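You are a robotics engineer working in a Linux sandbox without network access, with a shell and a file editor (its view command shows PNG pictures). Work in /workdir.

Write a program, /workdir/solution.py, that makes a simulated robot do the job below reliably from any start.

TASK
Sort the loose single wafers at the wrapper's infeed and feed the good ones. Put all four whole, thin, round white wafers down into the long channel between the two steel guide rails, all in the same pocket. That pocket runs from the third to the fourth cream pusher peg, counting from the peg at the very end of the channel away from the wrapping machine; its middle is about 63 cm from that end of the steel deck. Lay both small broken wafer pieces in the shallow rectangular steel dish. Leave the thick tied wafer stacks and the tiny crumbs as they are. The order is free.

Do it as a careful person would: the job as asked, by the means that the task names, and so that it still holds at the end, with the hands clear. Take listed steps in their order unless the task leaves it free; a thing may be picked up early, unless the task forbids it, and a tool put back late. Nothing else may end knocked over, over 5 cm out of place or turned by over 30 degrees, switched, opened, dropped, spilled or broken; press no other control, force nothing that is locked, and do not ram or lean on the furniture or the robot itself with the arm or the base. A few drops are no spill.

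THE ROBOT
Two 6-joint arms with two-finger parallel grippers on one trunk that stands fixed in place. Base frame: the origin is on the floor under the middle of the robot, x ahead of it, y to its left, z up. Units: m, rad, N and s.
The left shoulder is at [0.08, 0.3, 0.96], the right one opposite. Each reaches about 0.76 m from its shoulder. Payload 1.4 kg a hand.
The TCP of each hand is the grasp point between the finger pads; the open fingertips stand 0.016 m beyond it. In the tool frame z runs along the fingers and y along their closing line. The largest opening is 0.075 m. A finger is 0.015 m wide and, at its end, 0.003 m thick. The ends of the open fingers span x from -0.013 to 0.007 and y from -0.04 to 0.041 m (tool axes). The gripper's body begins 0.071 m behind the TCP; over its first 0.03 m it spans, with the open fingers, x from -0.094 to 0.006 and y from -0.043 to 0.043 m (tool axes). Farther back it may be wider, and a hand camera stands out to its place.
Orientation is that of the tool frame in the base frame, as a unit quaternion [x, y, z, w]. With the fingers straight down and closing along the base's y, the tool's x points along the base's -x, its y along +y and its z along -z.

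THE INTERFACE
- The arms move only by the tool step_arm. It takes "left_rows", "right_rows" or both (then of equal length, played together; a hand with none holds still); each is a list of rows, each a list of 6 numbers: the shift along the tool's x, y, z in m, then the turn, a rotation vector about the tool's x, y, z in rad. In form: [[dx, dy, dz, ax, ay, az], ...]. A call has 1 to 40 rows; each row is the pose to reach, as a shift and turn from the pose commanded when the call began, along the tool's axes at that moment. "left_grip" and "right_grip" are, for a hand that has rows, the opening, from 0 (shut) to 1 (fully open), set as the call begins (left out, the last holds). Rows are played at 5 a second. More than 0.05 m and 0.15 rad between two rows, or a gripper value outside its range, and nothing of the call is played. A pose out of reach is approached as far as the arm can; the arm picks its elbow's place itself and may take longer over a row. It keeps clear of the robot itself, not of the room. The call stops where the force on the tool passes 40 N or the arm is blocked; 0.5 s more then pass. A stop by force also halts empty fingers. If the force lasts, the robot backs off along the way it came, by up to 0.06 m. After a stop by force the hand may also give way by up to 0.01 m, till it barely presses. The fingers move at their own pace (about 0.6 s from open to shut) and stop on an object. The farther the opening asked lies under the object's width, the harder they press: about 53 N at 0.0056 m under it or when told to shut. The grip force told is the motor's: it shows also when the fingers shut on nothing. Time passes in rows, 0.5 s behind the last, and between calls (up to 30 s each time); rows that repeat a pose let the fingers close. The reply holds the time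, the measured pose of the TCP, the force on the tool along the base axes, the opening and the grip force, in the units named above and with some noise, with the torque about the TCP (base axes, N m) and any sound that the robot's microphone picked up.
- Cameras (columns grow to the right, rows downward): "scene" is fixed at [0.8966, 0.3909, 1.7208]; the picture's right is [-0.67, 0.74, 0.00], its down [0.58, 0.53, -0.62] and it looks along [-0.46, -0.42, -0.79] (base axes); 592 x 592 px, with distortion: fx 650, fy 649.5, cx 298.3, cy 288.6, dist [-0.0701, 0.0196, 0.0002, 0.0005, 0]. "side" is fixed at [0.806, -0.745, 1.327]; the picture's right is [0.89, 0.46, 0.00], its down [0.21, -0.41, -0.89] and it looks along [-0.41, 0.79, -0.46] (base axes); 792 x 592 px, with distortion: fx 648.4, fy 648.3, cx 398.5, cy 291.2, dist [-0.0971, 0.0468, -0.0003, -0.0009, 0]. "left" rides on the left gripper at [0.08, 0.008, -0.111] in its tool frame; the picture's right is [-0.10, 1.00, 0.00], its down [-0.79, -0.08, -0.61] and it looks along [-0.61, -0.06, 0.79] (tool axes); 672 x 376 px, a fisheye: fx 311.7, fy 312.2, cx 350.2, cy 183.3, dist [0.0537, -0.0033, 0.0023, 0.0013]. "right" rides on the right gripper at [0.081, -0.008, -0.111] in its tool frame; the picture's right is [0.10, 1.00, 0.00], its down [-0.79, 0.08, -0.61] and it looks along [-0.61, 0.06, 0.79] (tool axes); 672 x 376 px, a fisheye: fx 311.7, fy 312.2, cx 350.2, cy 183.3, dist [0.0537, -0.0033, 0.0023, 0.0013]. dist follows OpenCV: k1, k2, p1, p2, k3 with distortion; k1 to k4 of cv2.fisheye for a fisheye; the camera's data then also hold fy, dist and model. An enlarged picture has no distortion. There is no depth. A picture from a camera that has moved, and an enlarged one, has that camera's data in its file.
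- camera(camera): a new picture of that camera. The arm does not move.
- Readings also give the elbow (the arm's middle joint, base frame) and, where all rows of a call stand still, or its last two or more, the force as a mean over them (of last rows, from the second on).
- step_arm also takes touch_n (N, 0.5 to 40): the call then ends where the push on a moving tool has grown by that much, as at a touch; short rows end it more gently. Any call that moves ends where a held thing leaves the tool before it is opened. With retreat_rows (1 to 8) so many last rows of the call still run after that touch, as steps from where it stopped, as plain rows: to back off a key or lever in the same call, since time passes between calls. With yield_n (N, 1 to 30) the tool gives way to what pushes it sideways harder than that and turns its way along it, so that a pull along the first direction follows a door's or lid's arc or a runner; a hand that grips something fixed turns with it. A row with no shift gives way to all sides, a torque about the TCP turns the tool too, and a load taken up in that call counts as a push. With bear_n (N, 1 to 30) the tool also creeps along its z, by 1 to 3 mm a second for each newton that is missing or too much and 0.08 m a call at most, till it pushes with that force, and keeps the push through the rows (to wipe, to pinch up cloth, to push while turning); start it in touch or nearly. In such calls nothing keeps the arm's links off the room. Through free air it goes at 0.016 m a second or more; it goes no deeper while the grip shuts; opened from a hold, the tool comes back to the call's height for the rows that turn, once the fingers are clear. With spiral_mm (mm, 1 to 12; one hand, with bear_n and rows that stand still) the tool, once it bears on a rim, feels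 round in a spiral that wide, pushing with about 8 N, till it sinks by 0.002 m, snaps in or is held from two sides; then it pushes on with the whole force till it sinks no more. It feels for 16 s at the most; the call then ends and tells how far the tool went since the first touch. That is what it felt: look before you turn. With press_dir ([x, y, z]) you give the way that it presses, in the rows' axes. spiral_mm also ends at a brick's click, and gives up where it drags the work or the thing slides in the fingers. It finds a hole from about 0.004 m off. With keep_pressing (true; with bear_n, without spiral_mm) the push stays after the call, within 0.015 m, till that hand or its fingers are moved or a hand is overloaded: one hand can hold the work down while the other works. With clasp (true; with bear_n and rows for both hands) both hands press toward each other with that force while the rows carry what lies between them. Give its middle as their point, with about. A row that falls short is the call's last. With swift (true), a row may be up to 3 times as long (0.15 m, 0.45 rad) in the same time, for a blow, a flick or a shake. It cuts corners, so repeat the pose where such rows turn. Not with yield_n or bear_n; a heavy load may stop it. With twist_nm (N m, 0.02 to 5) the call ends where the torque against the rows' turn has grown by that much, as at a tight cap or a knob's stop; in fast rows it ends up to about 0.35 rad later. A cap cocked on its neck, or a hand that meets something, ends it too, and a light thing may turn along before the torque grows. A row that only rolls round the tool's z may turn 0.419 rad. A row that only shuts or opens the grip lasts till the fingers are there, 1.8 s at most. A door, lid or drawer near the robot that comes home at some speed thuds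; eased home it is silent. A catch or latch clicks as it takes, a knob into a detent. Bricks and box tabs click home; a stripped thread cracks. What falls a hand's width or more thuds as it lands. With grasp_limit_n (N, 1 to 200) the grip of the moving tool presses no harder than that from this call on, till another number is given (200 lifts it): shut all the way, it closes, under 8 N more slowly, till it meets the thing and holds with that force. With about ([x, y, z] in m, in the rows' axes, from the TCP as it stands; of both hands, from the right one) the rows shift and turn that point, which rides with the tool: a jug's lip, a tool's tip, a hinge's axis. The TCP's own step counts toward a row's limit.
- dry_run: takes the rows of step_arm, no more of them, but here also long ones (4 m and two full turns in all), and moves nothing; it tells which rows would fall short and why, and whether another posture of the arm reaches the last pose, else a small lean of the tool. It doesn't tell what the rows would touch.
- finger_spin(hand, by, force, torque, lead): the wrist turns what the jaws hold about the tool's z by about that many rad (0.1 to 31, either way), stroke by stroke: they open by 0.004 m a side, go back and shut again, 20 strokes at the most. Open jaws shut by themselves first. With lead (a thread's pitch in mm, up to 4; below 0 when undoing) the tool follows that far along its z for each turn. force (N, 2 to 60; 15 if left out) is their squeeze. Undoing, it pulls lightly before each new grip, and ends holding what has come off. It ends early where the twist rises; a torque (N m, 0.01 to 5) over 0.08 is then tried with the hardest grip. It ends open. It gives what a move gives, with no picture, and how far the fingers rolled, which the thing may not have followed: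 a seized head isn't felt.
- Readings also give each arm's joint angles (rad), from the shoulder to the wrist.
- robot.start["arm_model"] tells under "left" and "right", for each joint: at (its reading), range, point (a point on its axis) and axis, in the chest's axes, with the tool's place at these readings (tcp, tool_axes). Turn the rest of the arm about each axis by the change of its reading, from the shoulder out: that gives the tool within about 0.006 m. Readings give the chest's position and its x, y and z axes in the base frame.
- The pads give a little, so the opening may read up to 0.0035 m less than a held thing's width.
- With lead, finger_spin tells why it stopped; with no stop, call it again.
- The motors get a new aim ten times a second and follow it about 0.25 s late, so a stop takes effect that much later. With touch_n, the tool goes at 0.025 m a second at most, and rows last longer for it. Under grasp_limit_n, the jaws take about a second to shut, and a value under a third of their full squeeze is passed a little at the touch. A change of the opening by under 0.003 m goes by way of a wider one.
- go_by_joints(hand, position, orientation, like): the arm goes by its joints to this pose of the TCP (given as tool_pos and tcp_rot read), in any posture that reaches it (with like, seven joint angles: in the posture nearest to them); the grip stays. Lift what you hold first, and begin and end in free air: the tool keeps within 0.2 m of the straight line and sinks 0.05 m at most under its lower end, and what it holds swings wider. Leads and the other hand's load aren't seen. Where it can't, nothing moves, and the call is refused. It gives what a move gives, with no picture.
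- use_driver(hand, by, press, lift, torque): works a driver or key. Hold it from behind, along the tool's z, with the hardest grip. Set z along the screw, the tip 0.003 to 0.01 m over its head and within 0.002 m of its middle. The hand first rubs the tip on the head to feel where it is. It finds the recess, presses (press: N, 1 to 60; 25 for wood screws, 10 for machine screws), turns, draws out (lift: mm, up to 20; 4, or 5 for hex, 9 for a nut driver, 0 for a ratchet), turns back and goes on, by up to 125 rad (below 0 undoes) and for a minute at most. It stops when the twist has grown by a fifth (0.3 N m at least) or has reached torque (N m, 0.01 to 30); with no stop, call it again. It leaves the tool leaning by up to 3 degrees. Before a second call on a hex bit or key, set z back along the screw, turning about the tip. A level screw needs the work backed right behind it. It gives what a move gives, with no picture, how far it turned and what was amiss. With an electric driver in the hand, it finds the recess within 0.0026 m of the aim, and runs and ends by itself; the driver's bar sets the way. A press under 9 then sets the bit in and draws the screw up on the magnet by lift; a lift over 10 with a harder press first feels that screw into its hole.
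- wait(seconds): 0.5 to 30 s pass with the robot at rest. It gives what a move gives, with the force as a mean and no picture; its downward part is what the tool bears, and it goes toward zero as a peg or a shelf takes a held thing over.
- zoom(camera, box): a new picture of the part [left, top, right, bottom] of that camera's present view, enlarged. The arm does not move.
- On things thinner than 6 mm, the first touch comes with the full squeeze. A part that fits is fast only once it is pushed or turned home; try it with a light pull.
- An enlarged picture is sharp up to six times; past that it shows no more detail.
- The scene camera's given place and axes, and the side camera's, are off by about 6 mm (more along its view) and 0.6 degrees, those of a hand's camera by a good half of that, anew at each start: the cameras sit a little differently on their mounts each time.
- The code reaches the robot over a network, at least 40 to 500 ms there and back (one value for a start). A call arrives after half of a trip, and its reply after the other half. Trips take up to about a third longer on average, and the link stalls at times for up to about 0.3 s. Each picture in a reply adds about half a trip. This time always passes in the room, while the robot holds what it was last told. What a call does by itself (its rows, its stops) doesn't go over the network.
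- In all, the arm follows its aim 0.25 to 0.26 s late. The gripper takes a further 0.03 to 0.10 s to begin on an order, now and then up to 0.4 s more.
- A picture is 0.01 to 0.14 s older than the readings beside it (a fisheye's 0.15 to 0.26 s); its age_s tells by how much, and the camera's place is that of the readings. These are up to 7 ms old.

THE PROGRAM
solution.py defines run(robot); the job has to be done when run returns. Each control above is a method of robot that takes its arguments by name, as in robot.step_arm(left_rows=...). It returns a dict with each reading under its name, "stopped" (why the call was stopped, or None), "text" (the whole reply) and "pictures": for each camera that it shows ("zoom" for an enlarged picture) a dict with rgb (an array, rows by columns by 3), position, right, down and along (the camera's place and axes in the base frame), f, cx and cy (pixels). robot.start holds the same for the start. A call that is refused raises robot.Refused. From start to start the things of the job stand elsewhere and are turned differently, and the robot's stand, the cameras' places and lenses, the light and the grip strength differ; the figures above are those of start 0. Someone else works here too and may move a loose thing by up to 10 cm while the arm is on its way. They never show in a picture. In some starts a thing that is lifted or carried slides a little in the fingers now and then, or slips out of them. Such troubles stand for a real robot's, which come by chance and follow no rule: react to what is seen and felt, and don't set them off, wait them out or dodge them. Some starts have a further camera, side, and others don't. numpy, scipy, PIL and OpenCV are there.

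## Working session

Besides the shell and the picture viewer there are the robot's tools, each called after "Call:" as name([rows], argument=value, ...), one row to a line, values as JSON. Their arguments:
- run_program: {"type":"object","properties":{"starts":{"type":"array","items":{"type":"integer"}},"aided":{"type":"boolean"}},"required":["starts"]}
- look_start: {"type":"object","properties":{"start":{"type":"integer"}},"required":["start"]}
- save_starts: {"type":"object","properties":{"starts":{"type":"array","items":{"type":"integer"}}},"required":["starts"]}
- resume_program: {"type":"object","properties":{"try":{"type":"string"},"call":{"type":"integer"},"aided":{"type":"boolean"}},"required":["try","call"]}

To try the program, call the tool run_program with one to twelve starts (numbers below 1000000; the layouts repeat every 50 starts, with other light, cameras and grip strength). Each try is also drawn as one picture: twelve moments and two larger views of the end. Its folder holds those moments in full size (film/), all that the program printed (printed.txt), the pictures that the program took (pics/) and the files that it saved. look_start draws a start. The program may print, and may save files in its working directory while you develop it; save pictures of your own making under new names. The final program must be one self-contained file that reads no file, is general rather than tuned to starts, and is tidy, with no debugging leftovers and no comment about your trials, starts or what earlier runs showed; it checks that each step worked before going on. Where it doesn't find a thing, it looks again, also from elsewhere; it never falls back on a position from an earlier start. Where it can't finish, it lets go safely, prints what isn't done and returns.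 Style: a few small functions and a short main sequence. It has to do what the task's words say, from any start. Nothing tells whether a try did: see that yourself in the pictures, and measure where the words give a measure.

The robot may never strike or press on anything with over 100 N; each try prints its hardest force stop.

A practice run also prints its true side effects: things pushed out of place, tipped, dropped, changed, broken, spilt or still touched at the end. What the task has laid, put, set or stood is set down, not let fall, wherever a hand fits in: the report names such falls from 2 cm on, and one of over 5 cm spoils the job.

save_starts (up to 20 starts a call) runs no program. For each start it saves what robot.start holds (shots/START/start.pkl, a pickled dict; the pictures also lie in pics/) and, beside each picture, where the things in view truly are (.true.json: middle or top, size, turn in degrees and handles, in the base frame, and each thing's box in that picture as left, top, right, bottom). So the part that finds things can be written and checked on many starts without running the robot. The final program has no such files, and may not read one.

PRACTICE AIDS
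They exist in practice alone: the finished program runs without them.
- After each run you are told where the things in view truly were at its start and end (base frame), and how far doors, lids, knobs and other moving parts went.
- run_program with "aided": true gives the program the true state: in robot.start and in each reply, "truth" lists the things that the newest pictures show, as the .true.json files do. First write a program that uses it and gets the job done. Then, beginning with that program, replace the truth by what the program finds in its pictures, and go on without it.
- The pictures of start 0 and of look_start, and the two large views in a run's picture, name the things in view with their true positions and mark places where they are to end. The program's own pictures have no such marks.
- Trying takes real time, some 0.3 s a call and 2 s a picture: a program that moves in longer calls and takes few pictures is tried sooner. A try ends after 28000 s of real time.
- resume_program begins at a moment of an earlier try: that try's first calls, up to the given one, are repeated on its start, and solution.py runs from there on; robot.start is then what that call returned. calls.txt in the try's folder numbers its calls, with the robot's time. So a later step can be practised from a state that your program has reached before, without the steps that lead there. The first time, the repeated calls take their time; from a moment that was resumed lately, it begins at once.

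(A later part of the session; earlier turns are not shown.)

View /workdir/my/m.png

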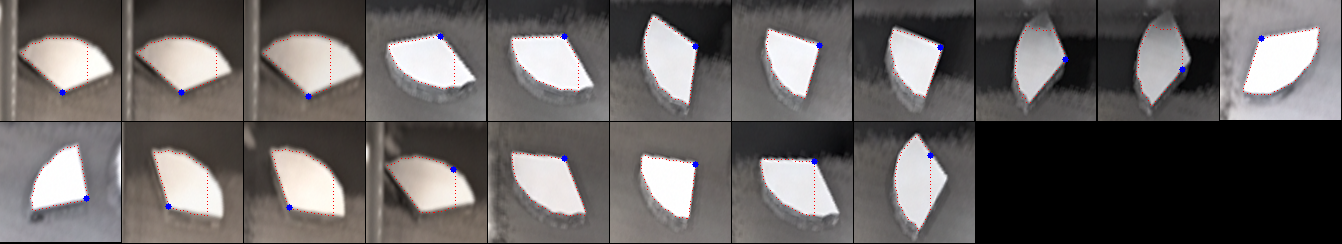

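Call:
run_program(starts=[6,4], aided=true)

```text
start 6: the program ran to its end; ended at 410 s after 230 calls; force stops 0; side effects: none; picture: runs/028_start6/film.png
truly, at the start (base frame, m): broken wafer middle [0.544, 0.039, 0.882], turned 79.0 degrees; wafer dish top [0.56, 0.305, 0.883], turned -88.0 degrees; broken wafer middle [0.546, 0.108, 0.882], turned 106.0 degrees; single sago wafer middle [0.555, -0.04, 0.882], turned 90.0 degrees; tail feed pocket top [0.75, -0.073, 0.88], turned 90.0 degrees; single sago wafer middle [0.555, -0.13, 0.882], turned 90.0 degrees; single sago wafer middle [0.555, -0.22, 0.882], turned 90.0 degrees; single sago wafer middle [0.555, -0.31, 0.882], turned 90.0 degrees; steel wafer dish middle [0.56, 0.305, 0.892], turned -88.0 degrees; medium tied wafer stack middle [0.55, 0.6, 0.917], turned 90.0 degrees; fanned tied wafer stack middle [0.75, 0.304, 0.916], turned 90.0 degrees; chain pusher middle [0.75, -0.395, 0.882], slid to -0.0 (shut -0.104, open 0.004); chain pusher middle [0.75, -0.18, 0.882], slid to -0.0 (shut -0.104, open 0.004); chain pusher middle [0.75, 0.465, 0.882], slid to -0.0 (shut -0.104, open 0.004); long tied wafer stack middle [0.75, 0.517, 0.916], turned 90.0 degrees; sliding guide rail middle [0.823, 0.287, 0.903], slid to 0.0 (shut 0.0, open 0.03)
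truly, at the end (base frame, m): broken wafer middle [0.555, 0.051, 0.882], turned 32.0 degrees; wafer dish top [0.56, 0.305, 0.883], turned -88.0 degrees; broken wafer middle [0.553, 0.123, 0.882], turned 21.0 degrees; single sago wafer middle [0.555, -0.04, 0.882], turned 90.0 degrees; tail feed pocket top [0.75, -0.073, 0.88], turned 90.0 degrees; single sago wafer middle [0.555, -0.13, 0.882], turned 90.0 degrees; single sago wafer middle [0.555, -0.22, 0.882], turned 90.0 degrees; single sago wafer middle [0.555, -0.31, 0.882], turned 90.0 degrees; steel wafer dish middle [0.56, 0.305, 0.892], turned -88.0 degrees; chain pusher middle [0.75, 0.035, 0.882], slid to -0.0 (shut -0.104, open 0.004); chain pusher middle [0.75, 0.25, 0.882], slid to -0.0 (shut -0.104, open 0.004); fanned tied wafer stack middle [0.75, 0.304, 0.916], turned 90.0 degrees; sliding guide rail middle [0.823, 0.287, 0.903], slid to 0.0 (shut 0.0, open 0.03); chain pusher middle [0.75, -0.18, 0.882], slid to -0.0 (shut -0.104, open 0.004); chain pusher middle [0.75, 0.465, 0.882], slid to -0.0 (shut -0.104, open 0.004); chain pusher middle [0.75, -0.395, 0.882], slid to -0.0 (shut -0.104, open 0.004)
truly, parts that move: chain pusher slides from -104 (shut) to 4 (open) mm: -0 at the start, -0 to -0 on the way, -0 at the end; sliding guide rail slides from 0 (shut) to 30 (open) mm: 0 at the start, 0 to 0 on the way, 0 at the end
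OK 12 13.4
OK 12 12.1
OK 12 13.3
OK 12 13.3
OK 12 14.0
OK 12 14.3

start 4: the program ran to its end; ended at 453 s after 277 calls; force stops 1, the hardest at 40 N; side effects: none; picture: runs/028_start4/film.png
truly, at the start (base frame, m): broken wafer middle [0.553, 0.06, 0.882], turned 90.0 degrees; wafer dish top [0.555, 0.296, 0.883], turned 90.0 degrees; broken wafer middle [0.578, 0.134, 0.882], turned -98.0 degrees; single sago wafer middle [0.56, -0.021, 0.882], turned -178.0 degrees; tail feed pocket top [0.75, -0.073, 0.88], turned 90.0 degrees; single sago wafer middle [0.555, -0.114, 0.882], turned 90.0 degrees; single sago wafer middle [0.555, -0.204, 0.882], turned 90.0 degrees; single sago wafer middle [0.555, -0.294, 0.882], turned 90.0 degrees; steel wafer dish middle [0.555, 0.296, 0.892], turned 90.0 degrees; medium tied wafer stack middle [0.55, 0.6, 0.917], turned 90.0 degrees; fanned tied wafer stack middle [0.75, 0.304, 0.916], turned 90.0 degrees; chain pusher middle [0.75, 0.25, 0.882], slid to -0.0 (shut -0.104, open 0.004); chain carrier middle [0.746, -0.277, 0.794], slid to 0.0 (shut -0.363, open 1.749); chain carrier middle [0.746, 0.25, 0.794], slid to 0.0 (shut -0.89, open 1.223); chain pusher middle [0.75, -0.395, 0.882], slid to -0.0 (shut -0.104, open 0.004); chain carrier middle [0.745, 0.368, 0.794], slid to 0.0 (shut -1.008, open 1.104)
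truly, at the end (base frame, m): broken wafer middle [0.55, 0.057, 0.882], turned 38.0 degrees; wafer dish top [0.555, 0.296, 0.883], turned 90.0 degrees; broken wafer middle [0.555, 0.119, 0.882], turned -149.0 degrees; single sago wafer middle [0.563, -0.023, 0.882], turned -178.0 degrees; tail feed pocket top [0.75, -0.073, 0.88], turned 90.0 degrees; single sago wafer middle [0.555, -0.114, 0.882], turned 90.0 degrees; single sago wafer middle [0.555, -0.204, 0.882], turned 90.0 degrees; single sago wafer middle [0.555, -0.294, 0.882], turned 90.0 degrees; steel wafer dish middle [0.555, 0.296, 0.892], turned 90.0 degrees; chain pusher middle [0.75, 0.035, 0.882], slid to -0.0 (shut -0.104, open 0.004); chain pusher middle [0.75, 0.25, 0.882], slid to -0.0 (shut -0.104, open 0.004); chain carrier middle [0.746, 0.153, 0.794], slid to 0.0 (shut -0.793, open 1.32); fanned tied wafer stack middle [0.75, 0.304, 0.916], turned 90.0 degrees; chain pusher middle [0.75, 0.153, 0.782], slid to -0.0 (shut -0.004, open 0.104); chain carrier middle [0.746, 0.035, 0.794], slid to 0.0 (shut -0.675, open 1.438); chain carrier middle [0.746, 0.25, 0.794], slid to 0.0 (shut -0.89, open 1.223)
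truly, parts that move: chain pusher slides from -104 (shut) to 4 (open) mm: -0 at the start, -0 to -0 on the way, -0 at the end; chain carrier slides from -363 (shut) to 1749 (open) mm: 0 at the start, 0 to 0 on the way, 0 at the end; chain carrier slides from -890 (shut) to 1223 (open) mm: 0 at the start, 0 to 0 on the way, 0 at the end; chain carrier slides from -1008 (shut) to 1104 (open) mm: 0 at the start, 0 to 0 on the way, 0 at the end; chain pusher slides from -4 (shut) to 104 (open) mm: -0 at the start, -0 to -0 on the way, -0 at the end; chain carrier slides from -793 (shut) to 1320 (open) mm: 0 at the start, 0 to 0 on the way, 0 at the end; chain carrier slides from -460 (shut) to 1653 (open) mm: 0 at the start, 0 to 0 on the way, 0 at the end; chain carrier slides from -244 (shut) to 1868 (open) mm: 0 at the start, 0 to 0 on the way, 0 at the end
OK 12 8.3
OK 12 11.4
OK 12 13.6
OK 12 12.9
OK 12 13.2
OK 12 11.0
```

```bash
cd /workdir && cat build.sh && wc -l src/*.py && cat src/p0_head.py src/p1*.py src/p2*.py
```

```text
#!/bin/bash
cd /workdir; cat src/p*.py > final.py; cat final.py dbg.py $1 > solution.py; python3 -c "import ast;ast.parse(open('solution.py').read())"; wc -l final.py
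   41 src/p0_head.py
  141 src/p1_see.py
   35 src/p2_pegs.py
   18 src/p3_mount.py
   62 src/p4_things.py
   31 src/p5_fit.py
  142 src/p6_arm.py
  337 src/p7_job.py
  807 total
"""Sorts the loose wafers at the wrapper's infeed: whole ones into the pocket, broken ones into the dish."""
import itertools

import cv2
import numpy as np
from scipy import ndimage
from scipy.optimize import least_squares
from scipy.spatial.transform import Rotation

# Sizes of the machine and of the goods (m).
DECK = 0.88
RAIL_TOP = 0.925
RAIL_OUTER, RAIL_INNER = 0.111, 0.042   # the near rail's edges, from the middle of the channel
DECK_FRONT = 0.275                      # the deck's front edge, from the middle of the channel
PEG_TOP, PEG_PITCH = 0.914, 0.215
POCKET_FROM_END = 0.63
SHORT_OF_MIDDLE = 0.007                 # let go there, a slanting wafer falls flat without catching the far rail
RADIUS, THICKNESS = 0.037, 0.004
DISH_HALF, DISH_RIM, DISH_FLOOR = np.array([0.073, 0.108]), 0.905, 0.883
WAFERS, PIECES, RETRIES = 4, 2, 8

# The hand: its largest opening, its squeeze and touch (N), and the lower corner of its fingertips in the tool's axes.
OPEN, OPEN_FORCE, GRIP_FORCE, TOUCH_FORCE = 0.075, 40, 12, 2
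TIP, TIP_ROUNDING = np.array([0.007, 0.0, 0.016]), 0.001
# How far an arm's error (m, rad) may lie from zero at first, and later from what it was at the last look.
FIRST_DOUBT = np.array([0.008] * 3 + [0.06] * 3)
LATER_DOUBT = np.array([0.003, 0.003, 0.004] + [0.012] * 3)

UP = np.array([0.0, 0.0, 1.0])
RIM = RADIUS * np.array([[np.cos(angle), np.sin(angle), 0] for angle in np.radians(np.arange(0, 360, 0.5))])
SPOKES = RIM[::15] / RADIUS


def turn(vector):
    return Rotation.from_rotvec(vector).as_matrix()


def length(vector):
    return np.linalg.norm(vector, axis=-1)


# ---------------------------------------------------------------- seeing

class View:
    """A picture together with its lens and the place that it was taken from."""

    def __init__(self, picture):
        self.picture = picture
        self.rgb = np.asarray(picture["rgb"], np.float32)
        self.grey = self.rgb.mean(2)
        self.origin = np.array(picture["position"], float)
        self.axes = np.array([picture["right"], picture["down"], picture["along"]], float).T

    def pixels(self, points):
        lens = self.picture
        x, y, z = np.moveaxis((points - self.origin) @ self.axes, -1, 0)
        off, z = np.hypot(x, y) + 1e-9, np.maximum(z, 1e-3)
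        if lens.get("model") == "fisheye":
            angle = np.arctan2(off, z)
            scale = angle * np.polyval([*lens["dist"][::-1], 1], angle ** 2) / off
        else:
            k1, k2 = lens.get("dist", (0, 0))[:2]
            scale = np.polyval([k2, k1, 1], np.minimum(off / z, 1.2) ** 2) / z
        return np.stack([lens["f"] * scale * x + lens["cx"], lens.get("fy", lens["f"]) * scale * y + lens["cy"]], -1)

    def sees(self, points):
        uv = self.pixels(points)
        return np.all((uv > 2) & (uv < np.array(self.grey.shape[::-1]) - 3), -1)

    def sample(self, points, image=None):
        """The picture's values at a two-dimensional array of points of the room."""
        u, v = np.moveaxis(self.pixels(points).astype(np.float32), -1, 0)
        return cv2.remap(self.grey if image is None else image, u, v, cv2.INTER_CUBIC, borderMode=cv2.BORDER_REPLICATE)


class HandView(View):
    """A hand camera's picture, whose place can be corrected for the arm's error."""

    def __init__(self, picture, tcp, tool):
        super().__init__(picture)
        self.tcp, self.tool, self.given = tcp, tool, (self.origin, self.axes)

    def correct(self, error, mount):
        lean = turn(self.tool @ error[3:])
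        self.origin = self.tcp + error[:3] + lean @ (self.given[0] + self.tool @ mount - self.tcp)
        self.axes = lean @ self.given[1]
        return self

    def rays(self, points):
        return (points - self.origin) @ self.axes

    def land(self, rays, z):
        """Where rays, in the camera's axes, meet the height z."""
        rays = rays @ self.axes.T
        return self.origin + rays * ((z - self.origin[2]) / rays[..., 2:])


def grid(low, high, z, step):
    """Points of a level plane, x along the rows and y along the columns."""
    x, y = np.meshgrid(np.arange(low[0], high[0], step), np.arange(low[1], high[1], step), indexing="ij")
    return np.stack([x, y, np.full_like(x, z)], -1)


def peaks(score, size, least, most):
    """Indices of the highest local maxima, best first."""
    found = np.argwhere((score == ndimage.maximum_filter(score, size)) & (score > least))
    return sorted(map(tuple, found), key=lambda at: -score[at])[:most]


def apex(score, at):
    """Where a peak lies between the cells of its grid."""
    around = np.pad(score, 1, "edge")[at[0]:at[0] + 3, at[1]:at[1] + 3]
    return np.array([(c - a) / (2 * (2 * b - a - c) + 1e-6) for a, b, c in (around[:, 1], around[1])])


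def trace_rim(view, middle, slack):
    """Sharp bright-to-dark edges about a wafer's radius from a point, with their noise in metres."""
    radii = np.arange(RADIUS - slack, RADIUS + slack, 0.00025)
    rim = middle + RADIUS * SPOKES
    ahead, aside = (view.pixels(rim + 0.001 * way) - view.pixels(rim) for way in (SPOKES, np.cross(UP, SPOKES)))
    pixel = 0.001 * length(aside) / np.abs(ahead[:, 0] * aside[:, 1] - ahead[:, 1] * aside[:, 0])
    points = middle + radii[None, :, None] * SPOKES[:, None]
    step = (1.2 * pixel[:, None] * SPOKES)[:, None]
    inner, outer = view.sample(points - step), view.sample(points + step)
    face = np.median(view.sample(middle + RADIUS * np.array([0.3, 0.6])[None, :, None] * SPOKES[:, None]))
    drop = np.where(inner > 0.7 * face, inner - outer, 0) / face
    rim = points[np.arange(len(points)), drop.argmax(1)]
    good = (drop.max(1) > 0.1) & view.sees(rim)
    return rim[good], np.hypot(0.4 * pixel[good], 0.0005)


def fit_ellipse(rim, noise, middle):
    """Middle of a slightly warped circle through the rim's points, and which points lie on it."""
    angle = np.arctan2(*(rim - middle)[:, 1::-1].T)
    terms = np.stack([np.cos(angle), np.sin(angle), np.ones_like(angle), np.cos(2 * angle), np.sin(2 * angle)], 1)
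    misfit, weight = length(rim - middle) - RADIUS, np.ones(len(rim))
    for _ in range(12):
        shape = np.linalg.solve(terms.T * weight @ terms + np.diag([0.01, 0.01, 0.1, 0.1, 0.1]), terms.T * weight @ misfit)
        error = (misfit - terms @ shape) / noise
        weight = 1 / (1 + (error / 1.5) ** 2)
    return middle + [*shape[:2], 0], np.abs(error) < 2.5


def crispness(view, outline, middle):
    """How sharp a white patch's edge is and how uneven its face; glare and mirror images are soft or blotchy."""
    uv, apart = view.pixels(outline), len(outline) // 50 + 1
    normal = (np.roll(uv, apart, 0) - np.roll(uv, -apart, 0))[:, ::-1] * [1, -1]
    normal *= np.sign(np.sum(normal * (uv - uv.mean(0)))) / (length(normal)[:, None] + 1e-9)
    across = (uv[:, None] + np.array([-4, -1.5, 1.5, 4])[:, None] * normal[:, None]).astype(np.float32)
    deep, inner, outer, beyond = cv2.remap(view.grey, across, None, cv2.INTER_LINEAR).T
    spots = np.array([0.2, 0.4, 0.6])[:, None, None] * (outline - middle)
    face, spots = view.sample(middle + spots).ravel(), spots.reshape(-1, 3)
    face = face - spots @ np.linalg.lstsq(spots, face - face.mean(), rcond=1e-3)[0]   # less a shadow's even slope
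    white = max(np.median(face), 140)
    sharp = np.percentile(inner - outer - np.maximum(outer - beyond, 0) - np.maximum(deep - inner, 0), 30) / white
    return sharp, np.percentile(np.abs(face - white), 90) / white


def find_wafers(view, low, high, z):
    """Whole wafers whose top lies near the height z, each as its middle, its rim's points and their noise."""
    points = grid(np.subtract(low, 0.05), np.add(high, 0.05), z, 0.002)
    slope = np.gradient(ndimage.gaussian_filter(view.sample(points), 1.2))
    slope = slope * view.sees(points) / (np.hypot(*slope) + 4)
    offset = np.mgrid[-25:26, -25:26] * 0.002
    radius = np.hypot(*offset) + 1e-9
    ring = np.exp(-0.5 * ((radius - RADIUS) / 0.0035) ** 2)
    score = -sum(cv2.filter2D(s, -1, o / radius * ring / ring.sum()) for s, o in zip(slope, offset))
    found = []
    for at in peaks(score, 15, 0.15, 10):
        middle = points[at]
        for slack in (0.012, 0.008):
            rim, noise = trace_rim(view, middle, slack)
            middle, good = fit_ellipse(rim, noise, middle)
        rim, noise = rim[good], noise[good]
        if len(rim) < 27 or np.percentile(noise, 90) > 0.0019 or np.any((middle[:2] < low) | (middle[:2] > high)):
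            continue
        sharp, rough = crispness(view, rim, middle)
        if sharp > 0.2 and rough < 0.09 and all(length(middle - other[0]) > 0.04 for other in found):
            found.append((middle, rim, noise))
    return found


def find_pegs(view, low, high):
    """Tops of the first four pusher pegs: cream spots in a row, a pitch apart, from the channel's end on."""
    points = grid(low, high, PEG_TOP, 0.002)
    red, green, blue = np.moveaxis(view.sample(points, view.rgb), -1, 0)
    spot = ndimage.gaussian_filter(1.5 * (red + green) - 2 * blue, 1.3) * view.sees(points)
    beside = ndimage.maximum_filter(spot, (3, 17))
    spot = spot - np.maximum(np.roll(beside, 15, 1), np.roll(beside, -15, 1))
    spots = [(points[at] + [*(0.002 * apex(spot, at)), 0], spot[at]) for at in peaks(spot, 9, 15, 40)]
    rows = []
    for (second, clear), (fourth, also) in itertools.permutations(spots, 2):
        pitch = (fourth - second) / 2
        if abs(pitch[1] - PEG_PITCH) < 0.015 and abs(pitch[0]) < 0.025:
            # The first peg is still rising out of the slot, so it shows a little nearer.
            firsts = [each for each in spots if length(each[0] - second + pitch + [0.01, -0.01, 0]) < 0.016]
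            thirds = [each for each in spots if length(each[0] - second - pitch) < 0.005]
            if firsts and thirds:
                strength = np.prod([firsts[0][1], clear, thirds[0][1], also])
                rows.append((strength, np.array([firsts[0][0], second, thirds[0][0], fourth])))
    for _, pegs in sorted(rows, key=lambda row: -row[0]):
        if abs(length(pegs[2:].mean(0) - channel_end(view, pegs)) - POCKET_FROM_END) < 0.09:
            return pegs
    return None


def channel_end(view, pegs):
    """Where the lengthwise edges of the rails cease, along the row of pegs and away from the machine."""
    along = (pegs[1] - pegs[3]) / length(pegs[1] - pegs[3])
    line = pegs[3] + np.arange(0, 1.1, 0.005)[:, None] * along
    points = line[:, None] + np.arange(-0.07, 0.07, 0.002)[:, None] * np.cross(along, UP)
    light = ndimage.gaussian_filter(np.log(view.sample(points) + 10), (3, 0.7))
    edges = np.abs(np.diff(light, axis=1)).mean(1)
    plain = (edges < 0.3 * np.median(edges[:90])) & view.sees(line)
    return line[plain.argmax()]
```

```bash
cd /workdir && cat src/p3*.py src/p4*.py src/p5*.py
```

```text
def find_mount(views):
    """How far a hand's camera sits from its given place (tool axes), from the outline of the open fingertips."""
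    outline = [(x, 0.0375, 0.016, 0, -1, 0) for x in np.linspace(-0.003, 0.006, 8)]
    outline += [(0.007, y, 0.016, 1, 0, 0) for y in (0.0385, 0.039, 0.0395)]
    outline += [(0.007, 0.0405 + 0.14 * s, 0.016 - s, 0.5, 0.8, 0) for s in np.linspace(0.002, 0.024, 10)]
    outline = np.concatenate([outline, np.multiply(outline, [1, -1, 1] * 2)])
    view = views[-1].correct(np.zeros(6), np.zeros(3))
    light = np.mean([np.log(each.grey + 10) for each in views], 0)
    best = np.zeros(3)
    for step, blur in ((0.0012, 0.0011), (0.0003, 0.0006)):
        shifts = best + step * np.mgrid[-10:11, -10:11, -12:13].reshape(3, -1).T
        edge = outline[:, :3] - shifts[:, None]
        outer, inner = (view.sample(view.tcp + (edge + side * blur * outline[:, 3:]) @ view.tool.T, light)
                        for side in (1, -1))
        best = shifts[np.tanh((outer - inner) / 0.5).sum(1).argmax()]
    return best


def find_pieces(view, low, high, z):
    """Broken pieces: plain white convex patches of a fitting size with a sharp edge all round, best first."""
    step = 0.0007
    points = grid(low, high, z, step)
    grey = view.sample(points) * view.sees(points)
    found = []
    for level in np.arange(90, 250, 8):
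        for contour in cv2.findContours((grey > level).astype(np.uint8), cv2.RETR_LIST, cv2.CHAIN_APPROX_NONE)[0]:
            area = cv2.contourArea(contour)
            if not 0.0006 < area * step ** 2 < 0.0014 or area < 0.88 * cv2.contourArea(cv2.convexHull(contour)):
                continue
            outline = points[contour[:, 0, 1], contour[:, 0, 0]]
            middle = outline.mean(0)
            sharp, rough = crispness(view, outline, middle)
            if sharp > 0.2 and rough < 0.05 and length(outline - middle).max() < 0.04:
                found.append((sharp, middle, outline))
    found.sort(key=lambda piece: -piece[0])
    return [piece[1:] for i, piece in enumerate(found) if all(length(piece[1] - other[1]) > 0.018 for other in found[:i])]


def find_apex(outline):
    """Where a piece's two straight edges meet: the corner from which the most of its outline is equally far."""
    spans = length(outline[:, None] - outline)
    corner = outline[(spans > spans.max(1, keepdims=True) - 0.005).sum(1).argmax()]
    return outline[np.argsort(outline @ (corner - outline.mean(0)))[-3:]].mean(0)


def find_dish(view, low, high):
    """Middle and yaw of the dish, the rectangle whose sides best follow bright lines in the picture, or None."""
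    step, best, least = 0.002, None, 0.45
    for yaw in np.radians(np.arange(-30, 31, 2)):
        middle = np.append(np.add(low, high) / 2, 0)
        reach = np.subtract(high, low) / 2 + 0.13
        points = middle + grid(-reach, reach, DISH_RIM, step) @ turn(yaw * UP).T
        light = np.log(view.sample(points) + 20)
        rows, columns = np.round(DISH_HALF / step).astype(int)
        sides = []
        for axis, (away, along) in enumerate(((rows, columns), (columns, rows))):
            line = light - np.maximum(np.roll(light, 2, axis), np.roll(light, -2, axis))
            line = ndimage.maximum_filter1d(np.tanh(line / 0.15), 3, axis) * view.sees(points)
            line = ndimage.uniform_filter1d(line, 2 * along - 14, 1 - axis)
            sides += [np.roll(line, away, axis), np.roll(line, -away, axis)]
        score = np.sort(sides, 0)[:3].mean(0) * np.all((points[..., :2] > low) & (points[..., :2] < high), -1)
        if score.max() > least:
            best, least = (points.reshape(-1, 3)[score.argmax()], yaw), score.max()
    return best


def follow(view, outline, z):
    """A known outline at the height z, shifted to where it best lies on bright-to-dark edges, or None."""
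    outline = outline * [1, 1, 0] + z * UP
    points = outline[::len(outline) // 48]
    inward = np.cross(UP, np.roll(points, 1, 0) - np.roll(points, -1, 0))
    inward *= np.sign(np.sum(inward * (points.mean(0) - points))) / length(inward)[:, None]
    near = np.sum(inward * (points - view.origin), 1) > 0.04   # here the lower edge shows as well
    points, inward = np.concatenate([points, points[near] - THICKNESS * UP]), np.concatenate([inward, inward[near]])
    shifts = grid((-0.014, -0.014), (0.014, 0.014), 0, 0.0005).reshape(-1, 1, 3)
    inner, outer = (view.sample(points + shifts + side * 0.001 * inward) for side in (1, -1))
    score = np.tanh((inner - outer) / 25).mean(1)
    return outline + shifts[score.argmax()] if score.max() > 0.35 else None


def fit_error(arm, view, wafers, known=(), pegs=None):
    """Adjusts the arm's error until the wafers' rims are level circles of the right size at their known places
    and the pegs, given as (view, tops), stand a pitch apart along y. Returns the corrected wafers and pegs."""
    trust = [1 if not known or index in dict(known) else 0.05 for index in range(len(wafers))]
    rims = [(view.rays(rim), 2 * noise / share, middle[2]) for (middle, rim, noise), share in zip(wafers, trust)]
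    peg_rays = pegs[0].rays(pegs[1][1:]) if pegs else None

    def tops(error):
        return pegs[0].correct(error, arm.mount).land(peg_rays, PEG_TOP)

    def misfit(values):
        error, middles = values[:6], values[6:].reshape(-1, 2)
        view.correct(error, arm.mount)
        terms = [(error - arm.prior) / arm.doubt]
        for (rays, noise, z), middle in zip(rims, middles):
            terms.append((length(view.land(rays, z)[:, :2] - middle) - RADIUS) / noise)
        for index, place in known:
            off = (middles[index] - place[:2]) / 0.0012
            terms.append(off * np.sqrt(4 * np.log1p(off @ off / 4) / (off @ off + 1e-9)))
        if pegs:
            row = tops(error)[:, :2] - np.outer(range(3), [0, PEG_PITCH])
            terms.append((row - row.mean(0)).ravel() / 0.001)
        return np.concatenate(terms)

    values = least_squares(misfit, np.concatenate([arm.error] + [wafer[0][:2] for wafer in wafers]), x_scale=0.01).x
    arm.error = values[:6]
    view.correct(arm.error, arm.mount)
    middles = [np.append(middle, rim[2]) for middle, rim in zip(values[6:].reshape(-1, 2), rims)]
    return middles, tops(arm.error) if pegs else None
```

```bash
cd /workdir && cat src/p6*.py src/p7*.py
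```

```text
# ---------------------------------------------------------------- moving

class Missed(Exception):
    """A thing was not where it had been seen, was not gripped, or left the fingers."""


def facing(yaw, tilt):
    """Tool axes with level jaws, the fingers leaning by tilt from straight down toward the heading yaw."""
    return turn(yaw * UP) @ turn([0, -tilt, 0]) @ np.diag([-1.0, 1.0, -1.0])


def heading(yaw):
    return np.array([np.cos(yaw), np.sin(yaw), 0.0])


def at_height(place, z):
    return np.append(place[:2], z)


class Arm:
    """An arm, steered by the lower corner of its fingertips and turned as its yaw and tilt say. Its readings are off
    by an error (a shift in the base's axes and a turn in the tool's), which is learnt from its pictures."""

    def __init__(self, robot, side):
        self.robot, self.side = robot, side
        self.shoulder = np.array([0.06, 0.3 if side == "left" else -0.3, 0.96])
        self.error, self.prior, self.doubt = np.zeros(6), np.zeros(6), FIRST_DOUBT
        self.mount, self.open_views, self.learnt_twist = np.zeros(3), [], np.inf
        self.yaw, self.tilt, self.load = 0.0, 0.0, 0.0
        self.read(robot.start)
        self.home = self.tip

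    def read(self, reply):
        self.read_tcp = np.array(reply[self.side + "_tool_pos"])
        self.read_tool = Rotation.from_quat(reply[self.side + "_tcp_rot"]).as_matrix()
        self.opening = reply[self.side + "_gripper_width"]

    @property
    def tool(self):
        return self.read_tool @ turn(self.error[3:])

    @property
    def tip(self):
        return self.read_tcp + self.error[:3] + self.tool @ TIP

    @property
    def twist(self):
        """How far the hand is turned out of the arm's plane. The error changes with it."""
        return self.yaw - self.bearing(self.tip)

    def bearing(self, place):
        return np.arctan2(*(place - self.shoulder)[1::-1])

    def easy_yaw(self, place):
        return self.bearing(place) / 2

    def reaches(self, tip, tool):
        """Whether the pose leaves the elbow short of straight and the wrist short of its stop."""
        raw = tool @ turn(-self.error[3:])
        joint = tip - tool @ TIP - self.error[:3] - raw @ [0.0438, 0, 0.1665] - self.shoulder
        link = np.arctan2(raw[2, 2], raw[:, 2] @ heading(np.arctan2(joint[1], joint[0])))
        out, up = length(joint[:2]) - 0.02 - 0.074 * np.cos(link), joint[2] - 0.074 * np.sin(link)
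        span = np.hypot(out, up)
        return span < 0.509 and np.arctan2(up, out) - np.arccos((span ** 2 - 0.0062) / (0.504 * span)) - link < 1.72

    def least_tilt(self, tip, yaw, least):
        """The least tilt, from the given one on, with which a place is reached; infinite if there is none."""
        tilts = np.arange(least, np.radians(78), np.radians(0.5))
        return next((tilt for tilt in tilts if self.reaches(tip, facing(yaw, tilt))), np.inf)

    def step(self, shift, spin, pace, rest, **options):
        """Moves on from the last command by a shift and a turn in the base's axes, and checks that the load is held."""
        way = np.concatenate([self.read_tool.T @ shift, self.read_tool.T @ spin])
        count = int(min(max(length(shift) / pace, length(spin) / 0.12), 39 - rest)) + 1
        options[self.side + "_rows"] = [(way * min(1, (row + 1) / count)).tolist() for row in range(count + rest)]
        self.read(self.robot.step_arm(**options))
        if self.opening < self.load:
            self.load = 0.0
            raise Missed("it left the fingers")

    def steer(self, tip, pace=0.04, rest=1):
        """One step toward a place, with more tilt where the reach needs it."""
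        tilt = self.least_tilt(tip, self.yaw, self.tilt)
        tool = facing(self.yaw, tilt if tilt < np.inf else self.tilt)
        spin = Rotation.from_matrix(tool @ self.tool.T).as_rotvec()
        self.step(tip - self.tip - (tool - self.tool) @ TIP, spin, pace, rest)

    def move(self, tip, within=0.01, pace=0.04):
        """Goes to a place, and makes up for what the soft joints fall short by."""
        for _ in range(4):
            self.steer(tip, pace, rest=2)
            if length(tip - self.tip) < within:
                break

    def feel(self, place, way, doubt=0.01):
        """Creeps along a way until the hand bears lightly on something. Tells whether that is near the given place."""
        for _ in range(5):
            before = self.tip
            self.step(0 * UP, 0 * UP, 1, 8, bear_n=TOUCH_FORCE, press_dir=(self.read_tool.T @ way).tolist())
            beyond = (self.tip - place) @ way
            if beyond > doubt or (self.tip - before) @ way < 0.0005:
                break
        return abs(beyond) < doubt

    def glide(self, place):
        """Goes to a place on the surface that the fingertips rest on. They would jam on it, so they keep just clear."""
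        self.steer(self.tip + 0.005 * UP)
        for _ in range(24):
            miss, height = at_height(place - self.tip, 0), self.tip[2] - place[2]
            if length(miss) < 0.0012:
                break
            stride = min(1, 0.004 / length(miss)) if 0.0005 < height < 0.0032 else 0
            self.steer(self.tip + stride * miss + (0.0018 - height) * UP)
        self.feel(place, -UP)

    def grip(self, opening, force=OPEN_FORCE, rest=7):
        self.load = 0.0
        self.step(0 * UP, 0 * UP, 1, rest, grasp_limit_n=force, **{self.side + "_grip": min(opening / OPEN, 1.0)})

    def hold(self, width):
        """Closes to somewhat under a width, so that a miss pushes nothing far, and checks that the fingers stop short."""
        self.grip(width - 0.009, GRIP_FORCE, 12)
        if not width - 0.005 < self.opening < width + 0.005:
            raise Missed("the fingers did not get it")
        self.load = width - 0.0075

    def withdraw(self):
        """Lets go where the hand is, rises clear of the rails and the dish, and opens."""
        self.grip(self.opening + 0.014)
        self.move(at_height(self.tip, max(self.tip[2], RAIL_TOP + 0.03)), pace=0.01)
        if self.opening < OPEN - 0.001:
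            self.grip(OPEN)

    def picture(self):
        picture = self.robot.camera(camera=self.side)["pictures"][self.side]
        view = HandView(picture, self.read_tcp, self.read_tool)
        if len(self.open_views) < 3 and self.opening > OPEN - 0.001:
            self.open_views.append(view)
            self.mount = find_mount(self.open_views)
        return view.correct(self.error, self.mount)


# ---------------------------------------------------------------- keeping track

class Unfinished(Exception):
    """Something that the job needs cannot be found."""


class Table:
    """What is known of the infeed: the pocket, the dish, and the loose wafers, which also serve as landmarks."""

    def __init__(self, front):
        self.pocket, self.dish, self.wafers = None, None, []
        self.low, self.high = (front + 0.03, -0.6), (front + 0.26, 0.65)

    def forget(self, place):
        self.wafers = [wafer for wafer in self.wafers if length(wafer - place) > 0.04]

    def from_dish(self, place):
        """How far outside the dish's rim a place lies."""
        if self.dish is None:
            return np.inf
        middle, yaw = self.dish
        return np.max(np.abs((place - middle) @ turn(yaw * UP))[:2] - DISH_HALF)

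    def room(self, place, own):
        """How far a place on the deck is from the dish, the rail and the wafers, but for the one to be picked."""
        wafers = [length((place - wafer)[:2]) - RADIUS for wafer in self.wafers if length(wafer - own) > 0.02]
        return min(self.from_dish(place) - 0.008, self.pocket[0] - RAIL_OUTER - 0.015 - place[0], *wafers)


def look(arm, table):
    """Takes a picture, corrects the arm by the wafers in it and notes where they lie. Returns it and them."""
    view, change = arm.picture(), min(abs(arm.twist - arm.learnt_twist), 1)
    arm.doubt = LATER_DOUBT + change * (FIRST_DOUBT - LATER_DOUBT)
    for lost in (True, False, False) if change > 0.5 else (False, False):
        wafers = find_wafers(view, table.low, table.high, DECK + THICKNESS)
        known = [(index, place) for index, wafer in enumerate(wafers) for place in table.wafers
                 if not lost and length(place - wafer[0]) < 0.04]
        middles, _ = fit_error(arm, view, wafers, known)
    for middle in middles:
        if all(length(middle - place) > 0.005 for place in table.wafers):
            table.forget(middle)
            table.wafers.append(middle)
    if len(middles) > 1:
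        arm.learnt_twist = arm.twist
    arm.prior = arm.error
    return view, middles


def rise_to(arm, x, y, z=1.06, tilt=20):
    """Takes the hand to a place high over the deck's front edge, from where its camera overlooks the deck."""
    arm.yaw, arm.tilt = 0.0, np.radians(tilt)
    arm.move(np.array([x, y, z]))


def park(arm):
    rise_to(arm, *arm.home[:2])


def find_pocket(arm):
    """Surveys the wafers and the row of pegs, from one place after another."""
    for y in (-0.25, -0.2, -0.3, -0.15, -0.35):
        table = Table(arm.home[0])
        rise_to(arm, arm.home[0] + 0.02, y + 0.05)
        view, wafers = look(arm, table)
        if len(wafers) < 2:
            continue
        rise_to(arm, arm.home[0] + 0.12, y - 0.05, 1.12, tilt=30)
        far, row = arm.picture(), np.median(wafers, 0)[0]
        pegs = find_pegs(far, (row + 0.08, -0.9), (row + 0.32, 0.3))
        if pegs is None:
            continue
        arm.prior, arm.doubt = np.zeros(6), FIRST_DOUBT
        wafers = find_wafers(view, table.low, table.high, DECK + THICKNESS)
        table.wafers, pegs = fit_error(arm, view, wafers, pegs=(far, pegs))
        arm.prior = arm.error
        x, y, _ = pegs.mean(0)
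        table.pocket = np.array([x, y + PEG_PITCH / 2, DECK])
        table.low, table.high = (x - DECK_FRONT - 0.02, -0.6), (x - RAIL_OUTER, 0.65)
        return table
    raise Unfinished("the pocket was not found")


def overlook(arm, table, offset):
    """Looks at the deck from above, so far along it from the pocket."""
    rise_to(arm, table.pocket[0] - 0.335, table.pocket[1] + offset)
    return look(arm, table)


# ---------------------------------------------------------------- picking and setting down

def hover(arm, table, place, yaw):
    """Looks at a place on the deck from close by."""
    arm.yaw, arm.tilt = yaw, np.radians(25)
    arm.move(place - 0.035 * heading(arm.yaw) + 0.045 * UP)
    return look(arm, table)


def plan_grip(arm, table, outline, through, least):
    """Yaw, tilt, place and width of a grip with room for the fingertips, on a line through a wafer's middle or a
    piece's apex. It has to meet the outline at its outermost points: on slanting edges a thin thing squirts out."""
    middle, plans = outline.mean(0), []
    for swing in np.radians(range(-56, 57, 4)):
        yaw = arm.easy_yaw(middle) + swing
        along, across, _ = ((outline - through) @ turn(yaw * UP)).T
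        width, chord = np.ptp(across), np.ptp(across[np.abs(along) < 0.0012])
        place = through + turn(yaw * UP) @ [-0.001, across.min() + width / 2, 0]
        tilt = arm.least_tilt(place + 0.015 * UP, yaw, least)
        reach = min(width + 0.02, OPEN) / 2 + 0.003
        corners = [place + turn(yaw * UP) @ [x, y, 0] for x in (-0.015, 0.005) for y in (-reach, reach)]
        room = min(table.room(corner, middle) for corner in corners)
        grip = 2 * (width - chord) + 70 * along.mean() ** 2
        ease = 0.003 * abs(swing) + 0.015 * (tilt - least) + 2 * max(0.006 - room, 0)
        plans.append((grip + ease, yaw, tilt, place, width))
    _, yaw, tilt, place, width = min(plans, key=lambda plan: plan[0])
    if tilt > np.radians(52):
        raise Missed("it is out of reach")
    return yaw, tilt, place, width


def rehearse(arm, table, yaw, tilt, place):
    """Learns the arm's error for a grip, from a look at the wafers with the wrist turned just as far."""
    twist = yaw - arm.bearing(place)
    if table.wafers and abs(twist - arm.learnt_twist) > 0.15:
        stand = np.array([table.pocket[0] - 0.36, max(wafer[1] for wafer in table.wafers) + 0.05 - 0.07 * twist, 1.0])
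        arm.yaw, arm.tilt = arm.bearing(stand) + twist, tilt
        arm.move(stand)
        look(arm, table)


def pick(arm, outline, yaw, tilt, place, width):
    """Grips a thin thing with the fingertips down on the deck, and lifts it. A whole wafer leaves the open fingers
    no room to come down beside it, so they come down short of it and glide in."""
    arm.yaw, arm.tilt = yaw, min(arm.least_tilt(place + 0.015 * UP, yaw, tilt), tilt + 0.15)
    start = place - (0.022 if width > 0.06 else 0) * heading(yaw)
    if width < 0.06:
        arm.move(start + 0.045 * UP)
        arm.grip(width + 0.02)
    arm.move(start + 0.012 * UP, 0.004, 0.008)
    if not arm.feel(start - THICKNESS * UP, -UP):
        raise Missed("the fingertips did not find the deck")
    for _ in range(5):
        seen = follow(arm.picture(), outline, arm.tip[2] - TIP_ROUNDING + THICKNESS)
        if seen is None:
            raise Missed("it is no longer there")
        place, outline = at_height(place + seen[0] - outline[0], arm.tip[2]), seen
        if length((place - arm.tip) @ turn(yaw * UP) / [0.0015, 0.003, 1]) < 1:
            break
        arm.glide(place)
    note("pinch", place)
    arm.hold(width)
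    arm.move(arm.tip + 0.02 * UP, pace=0.008)
    note("lift")


def set_down(arm, spot, clear):
    """Carries the load at a clear height to a spot on the deck or in the dish, and lets go once it rests there."""
    arm.move(at_height(arm.tip, clear), pace=0.015)
    arm.yaw = arm.easy_yaw(spot)
    arm.move(at_height(spot, clear), pace=0.025)
    arm.move(spot + 0.014 * UP, 0.004, 0.01)
    arm.feel(spot, -UP)
    note("set")
    arm.withdraw()


# ---------------------------------------------------------------- the broken pieces

def loose_pieces(view, table):
    """The pieces in a picture that lie on the deck, outside the dish."""
    pieces = find_pieces(view, table.low, table.high, DECK + THICKNESS)
    return [(middle, outline) for middle, outline in pieces
            if table.from_dish(middle) > 0 and all(length(middle - wafer) > RADIUS for wafer in table.wafers)]


def seek_piece(arm, table, expected):
    """Finds the dish and a piece outside it. While one is expected, it looks from one place after another."""
    table.dish, x, y = None, *table.pocket[:2]
    for offset in (0.32, 0.24, 0.4, 0.16, 0.05):
        view, _ = overlook(arm, table, offset)
        if table.dish is None:
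            table.dish = find_dish(view, (x - 0.28, y + 0.1), (x - 0.15, y + 0.6))
        pieces = loose_pieces(view, table) if table.dish else []
        if pieces:
            return max((middle for middle, _ in pieces), key=lambda middle: middle[1])
        if table.dish and not expected:
            break
    return None


def bin_piece(arm, table, place, side):
    view, _ = hover(arm, table, place, arm.easy_yaw(place))
    outline = next((outline for middle, outline in loose_pieces(view, table) if length(middle - place) < 0.025), None)
    if outline is None:
        raise Missed("it is no longer there")
    plan = plan_grip(arm, table, outline, find_apex(outline), np.radians(18))
    rehearse(arm, table, *plan[:3])
    pick(arm, outline, *plan)
    middle, yaw = table.dish
    set_down(arm, at_height(middle, DISH_FLOOR) + side * 0.035 * heading(yaw + np.pi / 2), DISH_RIM + 0.02)


def clear_pieces(arm, table):
    """Lays the broken pieces in the dish. Returns how many are left over."""
    left = PIECES
    overlook(arm, table, 0.16)
    for _ in range(PIECES + RETRIES):
        place = seek_piece(arm, table, left > 0)
        if place is None:
            break
        try:
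            bin_piece(arm, table, place, (-1) ** left)
            left -= 1
        except Missed as miss:
            print(f"Trying a piece again: {miss}.")
            arm.withdraw()
    park(arm)
    return max(left, place is not None)


# ---------------------------------------------------------------- the whole wafers

def plan_release(arm, table):
    """The pose in which the arm gets the fingertips deepest into the pocket, past the near rail's edge and with
    the camera clear of the deck. Returns the fingertips' place, the yaw and the tilt."""
    spot = table.pocket + [-SHORT_OF_MIDDLE, 0.04 * np.sign(arm.shoulder[1]), 0]
    plans = [(np.inf, spot + UP, 0, 0)]
    for yaw, tilt in itertools.product(np.radians(range(-24, 25, 3)), np.radians(range(55, 72))):
        edge = RAIL_TOP - (RAIL_INNER - SHORT_OF_MIDDLE - 0.039 * abs(np.sin(yaw))) / np.cos(yaw) / np.tan(tilt)
        camera = DECK + 0.026 + 0.076 * np.sin(tilt) - 0.142 * np.cos(tilt)
        tip = at_height(spot, max(edge, camera))
        if arm.reaches(tip, facing(yaw, tilt)):
            plans.append((tip[2] + 0.005 * abs(yaw), tip, yaw, tilt))
    return min(plans, key=lambda plan: plan[0])[1:]


def feel_channel(arm, spot, yaw):
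    """The x of the channel's middle, from a light touch of the shut fingertips on the near rail's outer face."""
    arm.yaw, arm.tilt = yaw, np.radians(55)
    lead = RAIL_OUTER + 0.013 * np.cos(arm.tilt) * np.cos(yaw)
    face = np.array([spot[0] + SHORT_OF_MIDDLE - lead, spot[1], 0.906])
    arm.move(face + [-0.04, 0, 0.05])
    arm.grip(0)
    arm.move(face - [0.033, 0, 0], 0.005, 0.02)
    felt, middle = arm.feel(face, heading(0), 0.025), arm.tip[0] + lead
    arm.move(face + [-0.04, 0, 0.03])
    arm.grip(OPEN)
    if not felt:
        raise Unfinished("the guide rail was not felt")
    return middle


def pick_wafer(arm, table, place, least):
    _, seen = hover(arm, table, place, plan_grip(arm, table, place + RIM, place, least)[0])
    table.forget(place)
    seen = [middle for middle in seen if length(middle - place) < 0.02]
    if not seen:
        raise Missed("it is no longer there")
    pick(arm, seen[0] + RIM, *plan_grip(arm, table, seen[0] + RIM, seen[0], least))


def hand_over(helper, arm, table, place):
    """Has the other arm lay a wafer where the arm that feeds the pocket can pick it."""
    spot = np.array([table.pocket[0] - 0.215, 0.02 * np.sign(arm.shoulder[1]), DECK])
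    park(arm)
    try:
        pick_wafer(helper, table, place, helper.least_tilt(spot, helper.easy_yaw(spot), np.radians(25)))
        set_down(helper, spot, DECK + 0.025)
    except Missed:
        helper.withdraw()
    overlook(helper, table, -table.pocket[1])
    park(helper)


def lay_wafer(arm, tip, yaw, tilt):
    """Takes the wafer over the rail and down into the channel, its near edge first: aslant it has room to spare."""
    over = at_height(tip, RAIL_TOP + 0.03)
    before = over - [RAIL_OUTER + RADIUS + 0.015, 0, 0]
    arm.yaw = yaw
    arm.move(at_height(before, DECK + 0.025), pace=0.025)
    arm.tilt = tilt
    arm.move(before, pace=0.025)
    note("held")
    arm.move(over, 0.003, 0.025)
    note("over")
    arm.move(at_height(tip, RAIL_TOP + 0.005), 0.003, 0.01)
    arm.move(tip + 0.008 * UP, 0.003, 0.005)
    arm.feel(tip, -UP)
    note("down")
    arm.withdraw()
    arm.move(before)
    note("away")


def seek_wafers(arms, table, expected):
    """Looks over the deck for wafers; while one is expected, from one place after another."""
    for index, offsets in enumerate(((-0.05, -0.3, -0.17), (0.12, 0.3))[:1 + expected]):
        for offset in offsets[:2 + expected]:
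            if not table.wafers:
                overlook(arms[index], table, offset)
        park(arms[index])


def feed_wafers(arms, table):
    """Lays the whole wafers in the pocket, one on another. Returns how many are left over."""
    arm, helper = sorted(arms, key=lambda arm: plan_release(arm, table)[0][2] + 0.01 * (arm.side == "left"))
    tip, yaw, tilt = plan_release(arm, table)
    tip[0], error, left = feel_channel(arm, tip, yaw) - SHORT_OF_MIDDLE, arm.error, WAFERS
    for _ in range(2 * WAFERS + RETRIES):
        if not table.wafers:
            seek_wafers(arms, table, left > 0)
        if not table.wafers:
            break
        place = min(table.wafers, key=lambda place: abs(place[1] - tip[1]))
        if arm.least_tilt(place, arm.easy_yaw(place), 0) > np.radians(40):
            hand_over(helper, arm, table, place)
            continue
        try:
            pick_wafer(arm, table, place, tilt - np.radians(30))
            arm.error = error
            lay_wafer(arm, tip, yaw, tilt)
            left -= 1
        except Missed as miss:
            print(f"Trying a wafer again: {miss}.")
            arm.withdraw()
    park(arm)
    return max(left, len(table.wafers))


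def run(robot):
    right, left = Arm(robot, "right"), Arm(robot, "left")
    for arm in (right, left):
        park(arm)
    table = find_pocket(right)
    park(right)
    pieces = clear_pieces(left, table)
    wafers = feed_wafers((right, left), table)
    print("left over", pieces, wafers)
```

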